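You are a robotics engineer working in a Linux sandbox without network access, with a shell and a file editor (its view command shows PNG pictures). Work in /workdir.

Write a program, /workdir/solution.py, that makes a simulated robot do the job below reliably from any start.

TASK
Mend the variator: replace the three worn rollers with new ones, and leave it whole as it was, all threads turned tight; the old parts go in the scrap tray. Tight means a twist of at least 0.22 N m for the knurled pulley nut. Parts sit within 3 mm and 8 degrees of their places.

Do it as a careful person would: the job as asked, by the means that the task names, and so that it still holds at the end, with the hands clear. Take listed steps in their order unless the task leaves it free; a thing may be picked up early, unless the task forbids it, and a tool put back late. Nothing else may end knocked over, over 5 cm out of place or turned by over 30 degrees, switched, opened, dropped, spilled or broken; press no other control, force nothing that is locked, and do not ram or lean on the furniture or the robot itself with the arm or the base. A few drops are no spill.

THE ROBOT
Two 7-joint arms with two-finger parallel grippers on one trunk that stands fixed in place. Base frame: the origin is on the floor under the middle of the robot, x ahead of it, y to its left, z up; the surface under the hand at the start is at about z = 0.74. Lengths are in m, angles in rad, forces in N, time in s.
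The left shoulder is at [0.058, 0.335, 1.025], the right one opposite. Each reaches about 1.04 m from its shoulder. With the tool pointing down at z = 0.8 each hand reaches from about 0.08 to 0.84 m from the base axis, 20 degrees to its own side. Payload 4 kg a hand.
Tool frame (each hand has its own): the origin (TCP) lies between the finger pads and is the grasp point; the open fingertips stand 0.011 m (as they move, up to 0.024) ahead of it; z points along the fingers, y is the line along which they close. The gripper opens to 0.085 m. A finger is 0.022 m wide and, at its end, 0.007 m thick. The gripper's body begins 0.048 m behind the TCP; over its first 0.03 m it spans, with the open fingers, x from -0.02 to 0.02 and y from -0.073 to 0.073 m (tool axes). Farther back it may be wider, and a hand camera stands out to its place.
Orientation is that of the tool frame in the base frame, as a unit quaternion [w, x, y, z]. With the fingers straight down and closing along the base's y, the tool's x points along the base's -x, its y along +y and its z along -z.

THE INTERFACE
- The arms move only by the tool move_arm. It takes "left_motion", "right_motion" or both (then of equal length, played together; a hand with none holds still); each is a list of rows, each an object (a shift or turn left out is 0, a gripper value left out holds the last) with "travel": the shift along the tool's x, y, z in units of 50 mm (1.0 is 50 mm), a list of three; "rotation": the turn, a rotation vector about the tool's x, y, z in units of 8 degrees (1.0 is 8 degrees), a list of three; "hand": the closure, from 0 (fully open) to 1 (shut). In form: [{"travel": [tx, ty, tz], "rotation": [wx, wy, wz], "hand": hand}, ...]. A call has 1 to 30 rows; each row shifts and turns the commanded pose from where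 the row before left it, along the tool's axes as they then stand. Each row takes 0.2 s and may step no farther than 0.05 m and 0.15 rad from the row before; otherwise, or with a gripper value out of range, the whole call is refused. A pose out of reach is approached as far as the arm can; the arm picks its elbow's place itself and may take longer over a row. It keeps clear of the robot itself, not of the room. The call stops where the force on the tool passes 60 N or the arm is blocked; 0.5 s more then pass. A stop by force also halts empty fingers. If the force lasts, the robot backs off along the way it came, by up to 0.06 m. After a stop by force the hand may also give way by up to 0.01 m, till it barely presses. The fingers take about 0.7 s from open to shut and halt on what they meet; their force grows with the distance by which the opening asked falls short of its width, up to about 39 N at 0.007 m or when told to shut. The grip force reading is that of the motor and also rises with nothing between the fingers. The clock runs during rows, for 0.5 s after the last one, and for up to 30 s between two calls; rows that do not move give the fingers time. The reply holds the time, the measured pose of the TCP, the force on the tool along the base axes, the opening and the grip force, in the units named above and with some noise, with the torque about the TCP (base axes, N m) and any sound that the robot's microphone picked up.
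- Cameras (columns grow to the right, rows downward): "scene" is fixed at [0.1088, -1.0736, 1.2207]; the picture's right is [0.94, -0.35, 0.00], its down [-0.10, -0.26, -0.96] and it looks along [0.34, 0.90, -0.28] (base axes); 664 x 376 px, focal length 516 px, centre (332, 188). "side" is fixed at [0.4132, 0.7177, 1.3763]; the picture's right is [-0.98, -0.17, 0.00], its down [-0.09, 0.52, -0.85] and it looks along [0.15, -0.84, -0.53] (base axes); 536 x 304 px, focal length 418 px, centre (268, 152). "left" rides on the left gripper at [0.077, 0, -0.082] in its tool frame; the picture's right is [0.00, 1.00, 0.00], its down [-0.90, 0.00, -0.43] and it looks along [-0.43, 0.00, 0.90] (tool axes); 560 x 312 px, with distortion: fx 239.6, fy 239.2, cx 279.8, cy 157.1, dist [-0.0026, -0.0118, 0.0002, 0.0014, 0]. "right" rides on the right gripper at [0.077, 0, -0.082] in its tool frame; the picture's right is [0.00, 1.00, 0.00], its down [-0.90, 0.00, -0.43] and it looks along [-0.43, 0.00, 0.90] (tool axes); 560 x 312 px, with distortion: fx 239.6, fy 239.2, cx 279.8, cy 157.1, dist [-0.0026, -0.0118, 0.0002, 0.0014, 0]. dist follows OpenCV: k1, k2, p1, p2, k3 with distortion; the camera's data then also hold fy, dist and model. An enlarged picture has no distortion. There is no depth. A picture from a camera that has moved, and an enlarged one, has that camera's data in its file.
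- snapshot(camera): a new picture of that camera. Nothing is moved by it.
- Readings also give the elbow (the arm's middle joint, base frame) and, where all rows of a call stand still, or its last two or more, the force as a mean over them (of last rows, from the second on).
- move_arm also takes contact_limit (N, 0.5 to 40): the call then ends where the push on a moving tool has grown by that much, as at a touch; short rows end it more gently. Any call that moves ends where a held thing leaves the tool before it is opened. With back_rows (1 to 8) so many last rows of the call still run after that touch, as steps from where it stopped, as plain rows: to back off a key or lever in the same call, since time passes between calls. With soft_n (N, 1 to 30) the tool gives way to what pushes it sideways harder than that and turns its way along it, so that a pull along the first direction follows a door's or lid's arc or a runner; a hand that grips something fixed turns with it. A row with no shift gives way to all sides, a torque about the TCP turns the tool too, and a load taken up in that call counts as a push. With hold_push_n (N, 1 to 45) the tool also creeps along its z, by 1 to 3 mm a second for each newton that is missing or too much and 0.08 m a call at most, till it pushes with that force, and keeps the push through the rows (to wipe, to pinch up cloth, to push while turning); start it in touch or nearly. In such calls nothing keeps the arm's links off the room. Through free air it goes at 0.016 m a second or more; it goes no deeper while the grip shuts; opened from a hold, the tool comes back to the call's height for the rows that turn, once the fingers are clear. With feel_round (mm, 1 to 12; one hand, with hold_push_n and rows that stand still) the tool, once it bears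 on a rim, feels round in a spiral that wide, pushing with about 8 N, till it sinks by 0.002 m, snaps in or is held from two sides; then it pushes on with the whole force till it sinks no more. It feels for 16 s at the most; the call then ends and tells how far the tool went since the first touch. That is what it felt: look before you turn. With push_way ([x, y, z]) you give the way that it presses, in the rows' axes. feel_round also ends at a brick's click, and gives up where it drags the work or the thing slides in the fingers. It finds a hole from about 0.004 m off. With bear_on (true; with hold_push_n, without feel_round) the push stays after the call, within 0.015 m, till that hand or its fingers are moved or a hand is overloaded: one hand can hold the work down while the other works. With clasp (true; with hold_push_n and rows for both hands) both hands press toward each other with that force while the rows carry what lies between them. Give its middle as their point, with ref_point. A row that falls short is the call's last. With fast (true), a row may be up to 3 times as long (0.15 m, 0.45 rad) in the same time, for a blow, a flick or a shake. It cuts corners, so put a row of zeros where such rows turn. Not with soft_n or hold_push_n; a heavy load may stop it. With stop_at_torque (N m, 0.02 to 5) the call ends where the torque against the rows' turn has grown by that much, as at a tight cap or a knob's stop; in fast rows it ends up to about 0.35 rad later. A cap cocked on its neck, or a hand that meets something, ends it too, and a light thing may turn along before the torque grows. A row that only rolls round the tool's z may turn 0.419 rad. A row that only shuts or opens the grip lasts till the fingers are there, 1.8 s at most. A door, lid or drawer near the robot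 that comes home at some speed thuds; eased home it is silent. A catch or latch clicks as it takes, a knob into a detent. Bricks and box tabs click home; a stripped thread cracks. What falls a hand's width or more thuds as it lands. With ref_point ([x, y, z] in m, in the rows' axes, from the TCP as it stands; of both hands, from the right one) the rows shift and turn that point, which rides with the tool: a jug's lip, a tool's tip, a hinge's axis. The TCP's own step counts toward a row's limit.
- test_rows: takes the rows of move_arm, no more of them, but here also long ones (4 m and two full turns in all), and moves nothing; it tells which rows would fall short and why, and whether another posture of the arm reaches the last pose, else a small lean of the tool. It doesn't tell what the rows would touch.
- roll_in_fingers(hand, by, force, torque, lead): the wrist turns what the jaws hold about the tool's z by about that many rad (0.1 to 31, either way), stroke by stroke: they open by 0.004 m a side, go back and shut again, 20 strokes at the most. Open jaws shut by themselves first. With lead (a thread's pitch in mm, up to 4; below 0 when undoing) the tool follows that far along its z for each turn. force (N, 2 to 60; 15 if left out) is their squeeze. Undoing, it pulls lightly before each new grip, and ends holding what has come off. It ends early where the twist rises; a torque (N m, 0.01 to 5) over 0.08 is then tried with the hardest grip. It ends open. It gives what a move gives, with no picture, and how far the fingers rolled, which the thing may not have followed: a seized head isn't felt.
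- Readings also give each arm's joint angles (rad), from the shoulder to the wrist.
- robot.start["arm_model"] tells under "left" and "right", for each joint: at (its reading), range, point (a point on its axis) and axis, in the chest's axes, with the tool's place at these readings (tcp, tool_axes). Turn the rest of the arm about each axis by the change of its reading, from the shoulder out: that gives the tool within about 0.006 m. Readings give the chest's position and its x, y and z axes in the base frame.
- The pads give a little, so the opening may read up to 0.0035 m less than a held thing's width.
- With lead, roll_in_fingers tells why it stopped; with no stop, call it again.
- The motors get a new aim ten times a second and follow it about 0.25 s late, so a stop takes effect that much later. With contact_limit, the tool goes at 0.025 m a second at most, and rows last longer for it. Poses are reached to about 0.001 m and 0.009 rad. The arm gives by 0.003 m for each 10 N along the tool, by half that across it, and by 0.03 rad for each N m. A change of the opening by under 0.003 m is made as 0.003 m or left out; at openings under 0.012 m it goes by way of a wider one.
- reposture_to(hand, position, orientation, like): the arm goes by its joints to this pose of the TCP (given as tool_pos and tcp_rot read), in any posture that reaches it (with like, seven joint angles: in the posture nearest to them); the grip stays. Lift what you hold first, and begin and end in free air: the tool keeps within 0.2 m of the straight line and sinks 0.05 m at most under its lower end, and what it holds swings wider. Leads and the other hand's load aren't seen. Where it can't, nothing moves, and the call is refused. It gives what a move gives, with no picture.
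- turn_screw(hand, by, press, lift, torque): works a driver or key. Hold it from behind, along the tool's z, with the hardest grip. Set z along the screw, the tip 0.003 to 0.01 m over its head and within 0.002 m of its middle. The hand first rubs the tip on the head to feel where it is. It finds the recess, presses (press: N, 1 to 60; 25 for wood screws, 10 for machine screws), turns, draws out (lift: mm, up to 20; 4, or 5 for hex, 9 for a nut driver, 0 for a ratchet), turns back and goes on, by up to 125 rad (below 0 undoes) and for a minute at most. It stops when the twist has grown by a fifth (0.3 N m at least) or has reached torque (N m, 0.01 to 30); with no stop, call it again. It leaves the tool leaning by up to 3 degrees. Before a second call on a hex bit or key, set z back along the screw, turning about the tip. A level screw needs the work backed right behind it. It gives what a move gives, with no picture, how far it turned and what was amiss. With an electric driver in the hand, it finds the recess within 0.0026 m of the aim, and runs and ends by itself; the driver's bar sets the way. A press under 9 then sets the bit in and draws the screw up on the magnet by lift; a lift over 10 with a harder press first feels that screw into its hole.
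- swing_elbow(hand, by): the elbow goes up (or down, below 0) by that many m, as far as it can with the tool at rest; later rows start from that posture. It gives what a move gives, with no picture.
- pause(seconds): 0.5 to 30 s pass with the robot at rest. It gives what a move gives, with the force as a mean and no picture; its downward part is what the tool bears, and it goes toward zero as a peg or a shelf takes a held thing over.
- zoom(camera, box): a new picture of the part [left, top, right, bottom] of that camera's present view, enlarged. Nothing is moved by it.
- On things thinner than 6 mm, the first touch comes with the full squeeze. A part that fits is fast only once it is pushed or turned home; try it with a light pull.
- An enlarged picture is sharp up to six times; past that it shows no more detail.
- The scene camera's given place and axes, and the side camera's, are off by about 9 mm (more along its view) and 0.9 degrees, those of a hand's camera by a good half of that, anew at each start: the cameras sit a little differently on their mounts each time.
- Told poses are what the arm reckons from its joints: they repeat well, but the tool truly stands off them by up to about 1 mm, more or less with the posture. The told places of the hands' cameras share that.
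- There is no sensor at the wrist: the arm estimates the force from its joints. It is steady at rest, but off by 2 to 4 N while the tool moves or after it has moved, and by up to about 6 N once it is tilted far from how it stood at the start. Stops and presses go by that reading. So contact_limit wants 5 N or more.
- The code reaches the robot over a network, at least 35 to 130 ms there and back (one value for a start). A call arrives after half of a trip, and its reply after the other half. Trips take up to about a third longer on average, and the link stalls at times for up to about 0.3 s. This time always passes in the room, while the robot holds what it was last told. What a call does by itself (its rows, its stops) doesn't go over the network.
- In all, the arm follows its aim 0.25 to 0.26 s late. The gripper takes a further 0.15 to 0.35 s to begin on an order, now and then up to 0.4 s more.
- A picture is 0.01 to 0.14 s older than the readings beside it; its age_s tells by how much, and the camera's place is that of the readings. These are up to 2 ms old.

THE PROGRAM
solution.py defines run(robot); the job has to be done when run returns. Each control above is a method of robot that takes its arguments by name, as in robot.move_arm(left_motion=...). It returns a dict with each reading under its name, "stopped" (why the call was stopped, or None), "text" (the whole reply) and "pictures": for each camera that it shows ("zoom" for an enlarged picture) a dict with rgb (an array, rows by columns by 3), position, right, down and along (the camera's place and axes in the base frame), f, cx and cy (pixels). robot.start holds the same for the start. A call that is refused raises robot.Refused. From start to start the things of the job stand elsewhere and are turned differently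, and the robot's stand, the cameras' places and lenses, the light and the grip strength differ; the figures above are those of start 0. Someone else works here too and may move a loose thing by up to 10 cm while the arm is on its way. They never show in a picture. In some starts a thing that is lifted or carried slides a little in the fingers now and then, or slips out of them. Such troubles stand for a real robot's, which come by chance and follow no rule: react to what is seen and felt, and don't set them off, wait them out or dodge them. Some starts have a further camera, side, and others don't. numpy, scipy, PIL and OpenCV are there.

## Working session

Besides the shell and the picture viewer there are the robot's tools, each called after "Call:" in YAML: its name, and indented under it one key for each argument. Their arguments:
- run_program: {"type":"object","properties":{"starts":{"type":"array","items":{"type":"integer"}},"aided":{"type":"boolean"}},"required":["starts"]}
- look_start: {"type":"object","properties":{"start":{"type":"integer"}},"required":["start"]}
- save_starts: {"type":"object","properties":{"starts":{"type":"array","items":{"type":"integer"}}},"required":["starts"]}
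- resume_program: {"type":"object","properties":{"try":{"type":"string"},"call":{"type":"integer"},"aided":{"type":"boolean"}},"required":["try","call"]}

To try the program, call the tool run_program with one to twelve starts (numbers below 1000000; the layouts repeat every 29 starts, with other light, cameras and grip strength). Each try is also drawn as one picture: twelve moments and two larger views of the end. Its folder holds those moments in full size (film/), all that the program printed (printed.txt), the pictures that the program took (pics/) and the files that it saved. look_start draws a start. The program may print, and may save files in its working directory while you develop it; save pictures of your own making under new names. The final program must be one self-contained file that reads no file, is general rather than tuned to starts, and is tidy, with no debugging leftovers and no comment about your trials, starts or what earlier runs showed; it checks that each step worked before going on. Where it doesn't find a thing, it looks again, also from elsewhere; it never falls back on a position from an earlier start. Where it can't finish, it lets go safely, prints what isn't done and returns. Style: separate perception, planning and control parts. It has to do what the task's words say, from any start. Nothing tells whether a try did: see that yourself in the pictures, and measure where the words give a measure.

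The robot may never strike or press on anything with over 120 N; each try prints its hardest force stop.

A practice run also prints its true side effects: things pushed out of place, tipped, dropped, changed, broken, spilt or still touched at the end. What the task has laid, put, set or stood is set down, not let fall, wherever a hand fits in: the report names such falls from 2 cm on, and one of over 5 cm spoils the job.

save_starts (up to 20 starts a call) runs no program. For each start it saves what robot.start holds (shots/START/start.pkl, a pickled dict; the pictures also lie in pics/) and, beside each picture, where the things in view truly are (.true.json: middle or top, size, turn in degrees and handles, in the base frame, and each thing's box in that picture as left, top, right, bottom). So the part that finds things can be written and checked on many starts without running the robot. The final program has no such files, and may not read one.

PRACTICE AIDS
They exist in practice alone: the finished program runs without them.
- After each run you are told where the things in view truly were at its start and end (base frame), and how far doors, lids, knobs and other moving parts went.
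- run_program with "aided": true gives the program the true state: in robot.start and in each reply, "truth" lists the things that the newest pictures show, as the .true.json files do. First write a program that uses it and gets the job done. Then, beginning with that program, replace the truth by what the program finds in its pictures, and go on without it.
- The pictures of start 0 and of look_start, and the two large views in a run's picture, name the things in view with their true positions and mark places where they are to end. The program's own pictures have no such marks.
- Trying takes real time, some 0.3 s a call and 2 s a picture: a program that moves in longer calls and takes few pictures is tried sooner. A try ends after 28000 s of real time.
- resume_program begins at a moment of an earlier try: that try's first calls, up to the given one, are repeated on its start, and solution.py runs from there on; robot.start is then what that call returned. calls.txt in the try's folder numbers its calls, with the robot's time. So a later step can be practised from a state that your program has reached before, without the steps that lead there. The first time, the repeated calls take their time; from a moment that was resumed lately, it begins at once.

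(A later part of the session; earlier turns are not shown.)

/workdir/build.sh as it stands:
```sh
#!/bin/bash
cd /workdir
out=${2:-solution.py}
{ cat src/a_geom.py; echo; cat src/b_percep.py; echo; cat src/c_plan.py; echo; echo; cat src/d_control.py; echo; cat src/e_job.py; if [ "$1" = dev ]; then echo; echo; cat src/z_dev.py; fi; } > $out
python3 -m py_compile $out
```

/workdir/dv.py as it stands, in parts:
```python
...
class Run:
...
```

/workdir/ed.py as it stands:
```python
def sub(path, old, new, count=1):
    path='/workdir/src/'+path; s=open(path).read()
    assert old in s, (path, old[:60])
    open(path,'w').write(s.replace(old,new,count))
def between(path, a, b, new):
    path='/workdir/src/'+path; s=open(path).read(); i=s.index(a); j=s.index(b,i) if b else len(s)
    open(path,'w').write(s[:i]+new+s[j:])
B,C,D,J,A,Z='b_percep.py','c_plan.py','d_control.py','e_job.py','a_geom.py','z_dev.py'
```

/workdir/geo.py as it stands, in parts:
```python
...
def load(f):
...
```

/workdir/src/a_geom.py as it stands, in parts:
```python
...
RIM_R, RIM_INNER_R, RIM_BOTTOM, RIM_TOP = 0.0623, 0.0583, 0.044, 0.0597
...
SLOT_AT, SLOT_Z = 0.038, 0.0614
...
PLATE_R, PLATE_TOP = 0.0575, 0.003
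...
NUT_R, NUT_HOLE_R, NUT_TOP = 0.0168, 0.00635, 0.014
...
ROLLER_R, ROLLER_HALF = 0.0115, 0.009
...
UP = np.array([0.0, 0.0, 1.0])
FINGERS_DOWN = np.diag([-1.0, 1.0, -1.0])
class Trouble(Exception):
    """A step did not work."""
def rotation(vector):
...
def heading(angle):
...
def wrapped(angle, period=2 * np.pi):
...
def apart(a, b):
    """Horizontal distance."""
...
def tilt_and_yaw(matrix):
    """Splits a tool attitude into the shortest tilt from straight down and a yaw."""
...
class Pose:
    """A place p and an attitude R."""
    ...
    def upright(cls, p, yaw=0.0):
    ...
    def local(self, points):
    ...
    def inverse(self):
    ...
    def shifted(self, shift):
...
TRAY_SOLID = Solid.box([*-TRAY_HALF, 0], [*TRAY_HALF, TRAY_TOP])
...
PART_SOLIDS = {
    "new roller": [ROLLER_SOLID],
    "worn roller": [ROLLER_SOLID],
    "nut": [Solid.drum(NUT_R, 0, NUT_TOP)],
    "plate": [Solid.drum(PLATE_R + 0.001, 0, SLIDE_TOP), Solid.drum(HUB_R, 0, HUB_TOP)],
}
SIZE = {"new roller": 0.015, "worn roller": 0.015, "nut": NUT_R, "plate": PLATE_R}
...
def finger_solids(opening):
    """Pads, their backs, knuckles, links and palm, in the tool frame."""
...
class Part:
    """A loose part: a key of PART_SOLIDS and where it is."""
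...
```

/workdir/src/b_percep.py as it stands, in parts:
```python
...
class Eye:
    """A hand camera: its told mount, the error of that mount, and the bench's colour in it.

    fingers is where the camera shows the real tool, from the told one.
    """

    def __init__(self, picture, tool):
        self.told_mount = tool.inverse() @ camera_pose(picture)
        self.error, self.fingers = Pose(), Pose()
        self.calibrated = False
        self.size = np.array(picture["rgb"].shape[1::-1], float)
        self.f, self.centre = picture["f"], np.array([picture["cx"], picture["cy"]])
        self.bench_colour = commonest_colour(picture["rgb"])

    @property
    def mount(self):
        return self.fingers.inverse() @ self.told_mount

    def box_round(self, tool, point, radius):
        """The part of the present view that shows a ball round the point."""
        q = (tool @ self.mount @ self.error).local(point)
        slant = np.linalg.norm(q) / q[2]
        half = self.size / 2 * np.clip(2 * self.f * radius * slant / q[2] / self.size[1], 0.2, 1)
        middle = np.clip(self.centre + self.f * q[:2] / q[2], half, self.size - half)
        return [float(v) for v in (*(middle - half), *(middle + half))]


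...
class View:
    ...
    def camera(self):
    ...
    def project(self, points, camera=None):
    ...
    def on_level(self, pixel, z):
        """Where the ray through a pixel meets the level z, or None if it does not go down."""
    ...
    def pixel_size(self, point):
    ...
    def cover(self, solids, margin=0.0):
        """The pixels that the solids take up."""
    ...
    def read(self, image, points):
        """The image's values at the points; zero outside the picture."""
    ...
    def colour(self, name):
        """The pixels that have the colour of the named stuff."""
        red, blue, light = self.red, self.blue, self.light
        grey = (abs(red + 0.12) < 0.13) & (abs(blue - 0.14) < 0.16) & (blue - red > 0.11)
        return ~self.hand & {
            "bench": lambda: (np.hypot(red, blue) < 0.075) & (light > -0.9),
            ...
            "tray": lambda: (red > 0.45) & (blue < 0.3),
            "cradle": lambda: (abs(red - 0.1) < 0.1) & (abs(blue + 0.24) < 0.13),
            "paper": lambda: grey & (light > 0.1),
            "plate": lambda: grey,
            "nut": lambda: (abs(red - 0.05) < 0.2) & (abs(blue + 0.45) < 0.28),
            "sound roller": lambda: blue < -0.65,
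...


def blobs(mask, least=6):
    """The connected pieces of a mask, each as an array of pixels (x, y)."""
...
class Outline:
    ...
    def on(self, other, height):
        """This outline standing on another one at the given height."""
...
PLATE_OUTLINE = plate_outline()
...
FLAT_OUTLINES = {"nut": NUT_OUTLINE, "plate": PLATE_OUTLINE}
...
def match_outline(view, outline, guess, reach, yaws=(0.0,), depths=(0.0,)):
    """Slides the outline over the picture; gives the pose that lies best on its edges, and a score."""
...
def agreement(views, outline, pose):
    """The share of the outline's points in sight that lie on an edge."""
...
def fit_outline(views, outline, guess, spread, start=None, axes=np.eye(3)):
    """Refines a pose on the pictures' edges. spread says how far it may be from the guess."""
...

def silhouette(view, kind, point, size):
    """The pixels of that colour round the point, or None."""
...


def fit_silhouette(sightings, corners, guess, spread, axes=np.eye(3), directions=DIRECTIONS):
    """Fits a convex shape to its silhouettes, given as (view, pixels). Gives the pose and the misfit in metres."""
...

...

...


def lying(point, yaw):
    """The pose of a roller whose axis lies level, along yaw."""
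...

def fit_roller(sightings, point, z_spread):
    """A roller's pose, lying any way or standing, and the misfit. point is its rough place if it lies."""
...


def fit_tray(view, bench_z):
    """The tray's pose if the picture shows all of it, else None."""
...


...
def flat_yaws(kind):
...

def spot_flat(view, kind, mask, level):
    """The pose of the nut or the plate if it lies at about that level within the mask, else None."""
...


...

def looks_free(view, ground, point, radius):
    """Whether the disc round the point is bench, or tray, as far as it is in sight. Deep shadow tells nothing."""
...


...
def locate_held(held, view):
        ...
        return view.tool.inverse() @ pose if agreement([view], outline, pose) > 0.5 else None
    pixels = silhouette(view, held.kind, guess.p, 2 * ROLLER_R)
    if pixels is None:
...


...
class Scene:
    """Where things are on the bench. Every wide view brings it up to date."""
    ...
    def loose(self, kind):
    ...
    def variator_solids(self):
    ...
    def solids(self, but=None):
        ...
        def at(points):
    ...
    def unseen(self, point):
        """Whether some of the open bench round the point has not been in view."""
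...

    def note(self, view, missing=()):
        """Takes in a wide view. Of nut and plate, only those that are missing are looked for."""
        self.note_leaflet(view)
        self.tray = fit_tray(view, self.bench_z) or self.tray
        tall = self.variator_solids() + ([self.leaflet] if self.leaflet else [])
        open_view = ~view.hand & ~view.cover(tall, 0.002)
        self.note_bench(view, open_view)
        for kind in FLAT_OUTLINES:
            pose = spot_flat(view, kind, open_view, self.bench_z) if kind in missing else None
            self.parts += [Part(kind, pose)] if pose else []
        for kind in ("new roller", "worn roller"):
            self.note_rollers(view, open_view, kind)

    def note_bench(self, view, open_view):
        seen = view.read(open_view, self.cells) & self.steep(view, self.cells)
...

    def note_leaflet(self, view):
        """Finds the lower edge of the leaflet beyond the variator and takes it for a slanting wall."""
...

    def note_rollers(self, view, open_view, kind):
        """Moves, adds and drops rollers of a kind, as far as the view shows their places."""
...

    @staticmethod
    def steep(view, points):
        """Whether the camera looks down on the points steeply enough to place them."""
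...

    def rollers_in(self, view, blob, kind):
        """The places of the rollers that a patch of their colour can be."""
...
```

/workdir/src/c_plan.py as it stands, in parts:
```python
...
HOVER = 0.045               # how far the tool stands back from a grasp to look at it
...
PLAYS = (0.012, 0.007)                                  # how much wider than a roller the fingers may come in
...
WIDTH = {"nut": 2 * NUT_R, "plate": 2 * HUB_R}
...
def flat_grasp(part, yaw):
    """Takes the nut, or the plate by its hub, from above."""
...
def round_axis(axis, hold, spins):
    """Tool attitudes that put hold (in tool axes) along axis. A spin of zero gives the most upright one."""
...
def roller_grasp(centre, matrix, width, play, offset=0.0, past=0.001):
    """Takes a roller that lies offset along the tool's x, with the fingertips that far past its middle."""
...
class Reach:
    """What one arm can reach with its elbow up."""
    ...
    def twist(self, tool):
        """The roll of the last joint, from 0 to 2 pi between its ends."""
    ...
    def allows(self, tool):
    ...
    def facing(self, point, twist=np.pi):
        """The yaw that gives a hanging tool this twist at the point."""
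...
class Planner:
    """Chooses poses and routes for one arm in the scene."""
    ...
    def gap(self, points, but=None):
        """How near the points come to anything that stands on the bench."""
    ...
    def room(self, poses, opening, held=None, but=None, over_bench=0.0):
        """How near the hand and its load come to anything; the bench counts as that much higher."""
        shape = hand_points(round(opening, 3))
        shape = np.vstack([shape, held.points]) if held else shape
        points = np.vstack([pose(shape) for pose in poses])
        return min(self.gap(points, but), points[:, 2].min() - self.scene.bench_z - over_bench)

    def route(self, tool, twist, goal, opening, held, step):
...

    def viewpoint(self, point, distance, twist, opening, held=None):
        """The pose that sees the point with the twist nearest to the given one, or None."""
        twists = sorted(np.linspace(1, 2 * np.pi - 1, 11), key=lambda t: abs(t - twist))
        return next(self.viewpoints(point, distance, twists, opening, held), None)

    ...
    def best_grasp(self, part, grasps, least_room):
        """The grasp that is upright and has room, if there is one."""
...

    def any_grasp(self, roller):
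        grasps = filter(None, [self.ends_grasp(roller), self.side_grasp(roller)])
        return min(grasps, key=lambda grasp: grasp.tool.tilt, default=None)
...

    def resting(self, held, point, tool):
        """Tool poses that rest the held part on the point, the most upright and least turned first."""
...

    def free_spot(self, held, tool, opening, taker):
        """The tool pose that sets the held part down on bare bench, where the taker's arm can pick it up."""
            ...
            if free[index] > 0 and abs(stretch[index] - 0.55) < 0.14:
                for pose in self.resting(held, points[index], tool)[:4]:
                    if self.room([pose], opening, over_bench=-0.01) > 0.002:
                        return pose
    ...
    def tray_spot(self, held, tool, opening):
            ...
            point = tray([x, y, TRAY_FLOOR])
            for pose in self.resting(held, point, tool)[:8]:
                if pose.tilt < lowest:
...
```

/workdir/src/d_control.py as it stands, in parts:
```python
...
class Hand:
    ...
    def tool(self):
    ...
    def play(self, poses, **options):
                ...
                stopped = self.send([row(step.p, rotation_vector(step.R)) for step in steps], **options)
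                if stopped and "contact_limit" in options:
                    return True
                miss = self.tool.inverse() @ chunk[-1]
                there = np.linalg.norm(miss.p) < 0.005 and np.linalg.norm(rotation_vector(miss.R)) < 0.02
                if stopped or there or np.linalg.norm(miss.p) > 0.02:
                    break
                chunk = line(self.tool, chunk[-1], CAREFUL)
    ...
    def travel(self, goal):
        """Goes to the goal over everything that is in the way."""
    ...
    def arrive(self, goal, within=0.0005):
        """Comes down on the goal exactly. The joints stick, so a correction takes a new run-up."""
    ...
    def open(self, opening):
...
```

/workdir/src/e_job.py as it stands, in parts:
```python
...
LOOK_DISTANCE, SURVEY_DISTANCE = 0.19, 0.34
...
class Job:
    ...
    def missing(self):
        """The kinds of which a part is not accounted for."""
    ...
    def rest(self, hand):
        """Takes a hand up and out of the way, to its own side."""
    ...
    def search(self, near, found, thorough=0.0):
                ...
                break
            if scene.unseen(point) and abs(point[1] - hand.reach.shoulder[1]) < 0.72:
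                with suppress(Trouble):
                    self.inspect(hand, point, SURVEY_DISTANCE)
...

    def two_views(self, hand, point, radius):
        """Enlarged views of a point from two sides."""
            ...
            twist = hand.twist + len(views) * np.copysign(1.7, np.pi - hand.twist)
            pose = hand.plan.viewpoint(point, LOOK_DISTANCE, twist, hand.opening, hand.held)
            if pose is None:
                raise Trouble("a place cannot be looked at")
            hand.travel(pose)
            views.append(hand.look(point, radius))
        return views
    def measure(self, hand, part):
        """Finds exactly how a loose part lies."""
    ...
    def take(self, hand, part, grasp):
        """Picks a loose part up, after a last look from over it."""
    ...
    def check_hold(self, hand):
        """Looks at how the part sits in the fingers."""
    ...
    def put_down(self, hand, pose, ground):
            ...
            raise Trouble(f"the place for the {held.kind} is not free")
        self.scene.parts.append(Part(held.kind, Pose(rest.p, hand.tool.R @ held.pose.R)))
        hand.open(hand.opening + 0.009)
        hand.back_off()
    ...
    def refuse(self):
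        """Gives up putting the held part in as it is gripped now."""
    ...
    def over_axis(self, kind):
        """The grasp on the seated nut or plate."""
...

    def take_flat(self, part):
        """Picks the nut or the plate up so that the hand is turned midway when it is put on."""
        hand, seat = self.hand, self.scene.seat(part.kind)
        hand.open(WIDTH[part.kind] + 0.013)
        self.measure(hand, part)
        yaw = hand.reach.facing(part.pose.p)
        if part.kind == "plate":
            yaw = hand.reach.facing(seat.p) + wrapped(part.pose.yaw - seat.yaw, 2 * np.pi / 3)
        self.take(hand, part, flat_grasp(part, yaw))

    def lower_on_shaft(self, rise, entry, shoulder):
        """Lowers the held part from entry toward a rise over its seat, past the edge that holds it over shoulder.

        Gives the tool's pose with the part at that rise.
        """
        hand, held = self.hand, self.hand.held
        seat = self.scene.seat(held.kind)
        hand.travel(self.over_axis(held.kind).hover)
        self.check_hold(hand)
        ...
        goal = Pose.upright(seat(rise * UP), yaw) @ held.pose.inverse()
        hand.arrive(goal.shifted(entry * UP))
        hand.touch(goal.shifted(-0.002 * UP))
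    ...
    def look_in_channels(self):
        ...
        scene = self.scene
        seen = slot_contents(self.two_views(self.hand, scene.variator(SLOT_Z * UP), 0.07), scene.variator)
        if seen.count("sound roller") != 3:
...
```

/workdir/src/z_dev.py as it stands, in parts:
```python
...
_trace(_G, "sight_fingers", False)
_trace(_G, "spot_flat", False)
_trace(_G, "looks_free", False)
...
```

```bash
cd /workdir; python3 - <<'E'
from ed import *
sub(B,'''        return ~self.hand & {''','''        brassy = blue + 1.5 * red < -0.17
        return ~self.hand & {''')
sub(B,'''(abs(blue + 0.24) < 0.13),''','''(abs(blue + 0.24) < 0.13) & ~brassy,''')
sub(B,'''"nut": lambda: (abs(red - 0.05) < 0.2) & (abs(blue + 0.45) < 0.28),''','''"nut": lambda: brassy & (abs(red) < 0.25) & (abs(blue + 0.5) < 0.4),''')
between(B,'def fit_roller(','def fit_tray(','''def fit_drum(sightings, kind, point, bench_z):
    """The pose of a roller or the nut near the point, or None: on the bench, else level, else any way up."""
    solid = PART_SOLIDS[kind][0]
    corners, fits = solid.corners() - solid.pose.p, []
    for rise, lean in ((0, 0), (0.02, 0), (0.02, 0.5)):
        starts = [lying([*point[:2], max(bench_z + solid.half[0], point[2] * (rise > 0))], yaw)
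                  for yaw in np.arange(4) * np.pi / 4]
        starts.append(Pose([*point[:2], max(bench_z + solid.half[2], point[2] * (rise > 0))]))
        fits.append(min((fit_silhouette(sightings, corners, pose, [0.05, 0.05, rise, lean, lean, pose.tilt])
                         for pose in starts), key=lambda fit: fit[1]))
    least = min(misfit for _, misfit in fits)
    pose = next(pose for pose, misfit in fits if misfit < least + 0.00025)
    return Pose(pose.p, pose.R @ rotation([np.pi * (pose.R[2, 2] < 0), 0, 0])) @ solid.pose.inverse() \\
        if least < 0.0012 else None


''')
between(B,'def spot_flat(','def looks_free(','''def spot_plate(view, mask, level):
    """The pose of the plate if it lies at about that level within the mask, else None."""
    best, most = None, 0.55
    for blob in blobs(ndimage.binary_opening(view.colour("plate") & mask), 40):
        points = [view.on_level(pixel, level) for pixel in blob[::7]]
        cells, counts = np.unique(np.round([p[:2] / PLATE_R for p in points if p is not None]), axis=0,
                                  return_counts=True)
        for cell in cells[counts > 0.3 * counts.max(initial=0)]:
            pose, _ = match_outline(view, PLATE_OUTLINE, Pose([*cell * PLATE_R, level]), 0.046, flat_yaws("plate"))
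            pose = fit_outline([view], PLATE_OUTLINE, pose, [0.005, 0.005, 0.005, 0.05, 0.05, 0.05])
            share = agreement([view], PLATE_OUTLINE, pose)
            if share > most:
                best, most = Pose.upright(view.on_level(view.project(pose.p), level), pose.yaw), share
    return best


def locate_flat(part, views):
    """The pose of the nut or the plate if it lies level near its last place, else None."""
    outline, poses = FLAT_OUTLINES[part.kind], []
    for view in views:
        pose, _ = match_outline(view, outline, Pose.upright(part.pose.p, part.pose.yaw), 0.02, flat_yaws(part.kind))
        pose = Pose.upright(view.on_level(view.project(pose.p), part.pose.p[2]), pose.yaw)
        poses.append(fit_outline(views, outline, pose, [0.003, 0.003, 0.002, 0, 0, 0.05 * (part.kind == "plate")]))
    pose = max(poses, key=lambda p: agreement(views, outline, p))
    return pose if agreement(views, outline, pose) > 0.7 else None


def locate(part, views, bench_z):
    """The pose of a loose part near its last place, or None."""
    pose = locate_flat(part, views) if part.kind in FLAT_OUTLINES else None
    if pose or part.kind == "plate":
        return pose
    sightings = [(view, silhouette(view, part)) for view in views]
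    if any(pixels is None for _, pixels in sightings):
        return None
    return fit_drum(sightings, part.kind, part.middle, bench_z)


def locate_again(part, view):
    """The pose of a part that should not have moved, or None if it has."""
    spread = [0.002, 0.002, 0, 0, 0, 0.03 * (part.kind == "plate" or part.pose.tilt > 0.5)]
    if part.kind == "plate" or part.kind == "nut" and part.pose.tilt < 0.01:
        pose = fit_outline([view], FLAT_OUTLINES[part.kind], part.pose, spread)
        return pose if agreement([view], FLAT_OUTLINES[part.kind], pose) > 0.5 else None
    pixels = silhouette(view, part)
    if pixels is None:
        return None
    pose, misfit = fit_silhouette([(view, pixels)], PART_SOLIDS[part.kind][0].corners(), part.pose, spread)
    return pose if misfit < 0.0012 and apart(pose.p, part.pose.p) < 0.003 else None


''')
between(B,'def silhouette(','def fit_silhouette(','''def silhouette(view, part):
    """The pixels of the part's colour round its place, or None."""
    radius = SIZE[part.kind] / view.pixel_size(part.middle)
    near = [blob for blob in blobs(ndimage.binary_opening(view.colour(part.kind)), 0.07 * radius ** 2)
            if np.linalg.norm(blob - view.project(part.middle), axis=1).min() < 0.8 * radius]
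    return max(near, key=len) if near else None


''')
sub(B,"pixels = silhouette(view, held.kind, guess.p, 2 * ROLLER_R)","pixels = silhouette(view, Part(held.kind, guess))")
sub(A,'''    @property
    def points(self):
        return np.vstack([solid.corners() for solid in self.solids])''','''    @property
    def middle(self):
        return self.solids[0].pose.p

    @property
    def points(self):
        return np.vstack([solid.corners() for solid in self.solids])''')
between(B,'    def note(self, view','    def note_bench(','''    def note(self, view, missing=()):
        """Takes in a wide view. The plate is looked for only if it is missing."""
        self.note_leaflet(view)
        self.tray = fit_tray(view, self.bench_z) or self.tray
        tall = self.variator_solids() + ([self.leaflet] if self.leaflet else [])
        open_view = ~view.hand & ~view.cover(tall, 0.002)
        self.note_bench(view, open_view)
        pose = spot_plate(view, open_view, self.bench_z) if "plate" in missing else None
        self.parts += [Part("plate", pose)] if pose else []
        for kind in ("new roller", "worn roller", "nut"):
            if kind != "nut" or kind in missing or self.loose(kind):
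                self.note_drums(view, open_view, kind)

''')
between(B,'    def note_rollers(','    @staticmethod','''    def note_drums(self, view, open_view, kind):
        """Moves, adds and drops rollers of a kind, or the nut, as far as the view shows their places."""
        mask = view.colour(kind)
        if kind == "worn roller":
            in_tray = view.cover([TRAY_SOLID.at(self.tray)] if self.tray else [], -0.006)
            plates = view.cover([solid for part in self.loose("plate") for solid in part.solids], 0.004)
            mask = (mask | in_tray & view.colour("scrap")) & open_view & ~plates
        found = [point for blob in blobs(ndimage.binary_fill_holes(ndimage.binary_opening(mask)), 12)
                 for point in self.drums_in(view, blob, kind)]
        for part in self.loose(kind):
            distances = [apart(point, part.middle) for point in found]
            in_view = view.read(open_view, part.points).all() and self.steep(view, part.middle)
            if distances and min(distances) < 0.016:
                point = found.pop(int(np.argmin(distances)))
                if min(distances) > 0.006 and in_view:
                    part.pose = part.pose.shifted(point - part.middle)
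            elif in_view:
                self.parts.remove(part)
        self.parts += [Part(kind, Pose(point - PART_SOLIDS[kind][0].pose.p)) for point in found
                       if self.steep(view, point)]

''')
between(B,'    def rollers_in(',None,'''    def drums_in(self, view, blob, kind):
        """The middles of the rollers, or of the nut, that a patch of their colour can be."""
        level = self.bench_z + (NUT_TOP / 2 if kind == "nut" else ROLLER_R)
        point = view.on_level(blob.mean(0), level)
        if point is None or apart(view.on_level(blob.mean(0), self.bench_z + SLOT_Z), self.variator.p) < RIM_R:
            return []
        scale = view.pixel_size(point)
        area = len(blob) * scale ** 3 / np.linalg.norm(point - view.camera.p) * view.f
        printed = self.leaflet is not None and self.leaflet.pose.local(point)[0] > -0.005
        if printed or not 1.2e-4 < area < 1.8e-3 or np.ptp(blob, axis=0).max() * scale > 0.08:
            return []
        if kind == "nut":
            return [point] * int(area > 2.5e-4)
        if kind == "worn roller" and not self.in_tray(point):
            ring = point + 0.026 * np.array([heading(a) for a in np.arange(24) * np.pi / 12])
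            if view.read(view.colour("bench") | view.colour("tray") | view.colour("cradle"), ring).mean() < 0.55:
                return []
        along = np.linalg.svd(blob - blob.mean(0), full_matrices=False)[2][0]
        pieces = np.array_split(blob[np.argsort(blob @ along)], max(1, round(area / 4.9e-4)))
        return [view.on_level(piece.mean(0), level) for piece in pieces]
''')
# planner
sub(C,'''        points = np.vstack([pose(shape) for pose in poses])
        return min(self.gap(points, but), points[:, 2].min() - self.scene.bench_z - over_bench)''','''        points = np.vstack([pose(shape) for pose in poses])
        lowest = (points[:, 2] - np.tile(0.008 * (shape[:, 2] < -0.02), len(poses))).min()
        return min(self.gap(points, but), lowest - self.scene.bench_z - over_bench)''')
sub(C,'''"""How near the hand and its load come to anything; the bench counts as that much higher."""''','''"""How near the hand and its load come to anything. The bench counts as that much higher, more for the body."""''')
sub(C,'''    def viewpoint(self, point, distance, twist, opening, held=None):''','''    def viewpoint(self, point, distance, twist, opening, held=None, depth=0.035):''')
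sub(C,'''twists, opening, held), None)''','''twists, opening, held, depth=depth), None)''')
sub(C,'''    def any_grasp(self, roller):
''','''    def rim_grasp(self, nut):
        """Takes a nut that stands on its rim across, at a slant, so that it can be laid flat."""
        grasps = [roller_grasp(nut.middle, matrix, 2 * NUT_R, play, past=0.003)
                  for sign, slant, play in product((1, -1), np.radians([-40, 40]), PLAYS)
                  for matrix in round_axis(sign * nut.pose.R[:, 2], rotation([0, -slant, 0])[:, 0],
                                           np.radians(np.arange(-16, 17, 8)))]
        return self.best_grasp(nut, grasps, 0.0015)

    def top_grasp(self, part):
        """Takes the nut or the plate along its axis, the plate so that the hand is turned midway when it is put on."""
        yaws = np.arange(16) * np.pi / 8
        if part.kind == "plate":
            seat = self.scene.seat("plate")
            yaws = self.reach.facing(seat.p) + wrapped(part.pose.yaw - seat.yaw, np.pi / 6) + np.arange(-3, 4) * np.pi / 6
            yaws = [yaw for yaw in yaws]
        return self.best_grasp(part, [flat_grasp(part, yaw) for yaw in yaws], 0.001)

    def any_grasp(self, roller):
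''')
between(C,'    def top_grasp(','    def any_grasp(','''    def top_grasp(self, part):
        """Takes the nut, or the plate by its hub, along its axis."""
        return self.best_grasp(part, [flat_grasp(part, yaw) for yaw in np.arange(24) * np.pi / 12], 0.001)

''')
between(C,'    def resting(','    def free_spot(','''    def resting(self, held, point, tool, opening):
        """Tool poses that rest the held part on the point, the most upright and least turned first."""
        if held.kind in WIDTH:
            flat = rotation((tool @ held.pose).yaw * UP) @ held.pose.R.T
            tilt = tilt_and_yaw(flat)[0]
            matrices = [rotation(turn * UP) @ rotation(-tilt * share) @ flat for turn in np.arange(12) * np.pi / 6
                        for share in ((0, 0.3, 0.6) if held.pose.tilt > 0.3 else (0,))]
        else:
            matrices = [matrix for yaw in np.arange(16) * np.pi / 8
                        for matrix in round_axis(heading(yaw), held.pose.R[:, 2], np.radians(np.arange(-28, 29, 7)))]
        shape = np.vstack([held.points, *(pad.corners(0.001) for pad in finger_solids(opening)[1::6])])
        poses = [Pose([*(point - matrix @ held.middle)[:2], point[2] - (shape @ matrix[2]).min()], matrix)
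                 for matrix in matrices]
        poses = [pose for pose in poses if self.reach.allows(pose) and self.reach.allows(pose.shifted(0.03 * UP))]
        return sorted(poses, key=lambda pose: pose.tilt + 0.04 * abs(self.reach.twist(pose) - self.reach.twist(tool))
                      + 0.06 * abs(self.reach.twist(pose) - np.pi) + 1.5 * (pose @ held.pose).tilt * (held.kind in WIDTH))

''')
sub(C,"for pose in self.resting(held, points[index], tool)[:4]:","for pose in self.resting(held, points[index], tool, opening)[:12]:")
sub(C,"over_bench=-0.01) > 0.002","over_bench=-0.002) > 0.002")
sub(C,"for pose in self.resting(held, point, tool)[:8]:","for pose in self.resting(held, point, tool, opening)[:8]:")
# control
sub(D,'''                if stopped and "contact_limit" in options:
                    return True
                miss = self.tool.inverse() @ chunk[-1]
''','''                miss = self.tool.inverse() @ chunk[-1]
                if "contact_limit" in options and (stopped or np.linalg.norm(miss.p) > 0.005):
                    return True
''')
# job
sub(J,'''    def two_views(self, hand, point, radius):''','''    def two_views(self, hand, point, radius, depth=0.035):''')
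sub(J,'''LOOK_DISTANCE, twist, hand.opening, hand.held)
            if pose is None:
                raise Trouble("a place cannot be looked at")
            hand.travel(pose)
            views''','''LOOK_DISTANCE, twist, hand.opening, hand.held, depth)
            if pose is None:
                raise Trouble("a place cannot be looked at")
            hand.travel(pose)
            views''')
sub(J,"scene.variator(SLOT_Z * UP), 0.07)","scene.variator(SLOT_Z * UP), 0.07, 0.07)")
sub(J,'''            if scene.unseen(point) and abs(point[1] - hand.reach.shoulder[1]) < 0.72:
''','''            if (scene.unseen(point) and abs(point[1] - hand.reach.shoulder[1]) < 0.72
                    and hand.plan.viewpoint(point, SURVEY_DISTANCE, np.pi, hand.opening)):
''')
between(J,'    def take_flat(','    def lower_on_shaft(','''    def take_flat(self, part):
        """Picks the nut or the plate up. A nut that does not lie flat is taken to be laid flat."""
        hand = self.hand
        hand.open(WIDTH[part.kind] + 0.013)
        self.measure(hand, part)
        grasp = hand.plan.top_grasp(part) or (part.kind == "nut" and hand.plan.rim_grasp(part))
        if not grasp:
            raise Trouble(f"the {part.kind} cannot be gripped")
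        if part.pose.R[:, 2] @ grasp.tool.R[:, 2] > 0:
            part.pose = part.pose @ Pose(NUT_TOP * UP, FINGERS_DOWN)
        self.take(hand, part, grasp)
        if hand.held.pose.tilt > 0.15:
            self.misfit = hand.held

''')
between(J,'        hand.travel(self.over_axis(held.kind).hover)','        hand.arrive(goal.shifted(entry','''        period = 2 * np.pi / 3 if held.kind == "plate" else 1e-6

        def goal_near(tool):
            yaw = (tool @ held.pose).yaw
            return Pose.upright(seat(rise * UP), yaw + wrapped(seat.yaw - yaw, period)) @ held.pose.inverse()

        hand.travel(goal_near(self.over_axis(held.kind).tool).shifted((HOVER - rise) * UP))
        self.check_hold(hand)
        if held is self.misfit or held.pose.tilt > 0.15:
            self.refuse()
        goal = goal_near(hand.tool)
''')
sub(J,'''        self.scene.parts.append(Part(held.kind, Pose(rest.p, hand.tool.R @ held.pose.R)))
''','''        self.scene.parts.append(Part(held.kind, Pose.upright([*rest.p[:2], floor[2]], rest.yaw) if held.kind in WIDTH
                                     else Pose(rest.p, hand.tool.R @ held.pose.R)))
''')
sub(Z,'"spot_flat"','"spot_plate"')
E
./build.sh dev
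cat > t5.py <<'E'
from dv import *
import time
r=Run('016_start57'); s=Scene(); s.variator=r.variator; s.bench_z=s.variator.p[2]; s.fitted=['plate']
s.note(r.view(60),['nut']); print([(p.kind,p.middle.round(3)) for p in s.parts])
nut=s.loose('nut')[0]; vs=[r.view(255),r.view(257)]; t=time.time(); p=locate(nut,vs,s.bench_z); nut.pose=p; print(nut.middle,p.R[:,2],time.time()-t, vs[0].truth['knurled pulley nut'])
print(locate_again(nut,vs[0]).p-p.p)
import pickle
st=pickle.load(open('shots/28/start.pkl','rb')); reach=Reach(st['arm_model']['left'],Pose(st['chest position'],np.array(st['chest axes']).T))
pl=Planner(s,reach,r.eyes['left']); print('top',pl.top_grasp(nut)); g=pl.rim_grasp(nut); print(g.tool.p,g.tool.R[:,2],g.opening)
if nut.pose.R[:,2]@g.tool.R[:,2]>0: nut.pose=nut.pose@Pose(NUT_TOP*UP,FINGERS_DOWN)
held=Part('nut',g.tool.inverse()@nut.pose); s.parts.remove(nut); t=time.time(); q=pl.free_spot(held,g.tool,0.042,reach); print(q.p,q.R[:,2],(q@held.pose).p,(q@held.pose).R[:,2],time.time()-t)
for n,m in ((136,138),(157,159),(177,179)):
    vs=[r.view(n),r.view(m)]; tr=min(vs[0].truth['blue roller'],key=lambda t:np.linalg.norm(vs[0].project(np.array(t['centre']))-[280,156]))
    t=time.time(); p=locate(Part('new roller',Pose(tr['centre'])),vs,s.bench_z); print(p.p-tr['centre'],p.R[:,2],tr['yaw'],time.time()-t)
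E
python3 t5.py
```

```text
[('new roller', array([0.72 , 0.254, 0.751])), ('new roller', array([0.528, 0.044, 0.751]))]Traceback (most recent call last):
  File "/workdir/t5.py", line 5, in <module>
    nut=s.loose('nut')[0]; vs=[r.view(255),r.view(257)]; t=time.time(); p=locate(nut,vs,s.bench_z); nut.pose=p; print(nut.middle,p.R[:,2],time.time()-t, vs[0].truth['knurled pulley nut'])
        ~~~~~~~~~~~~~~^^^
IndexError: list index out of range
```

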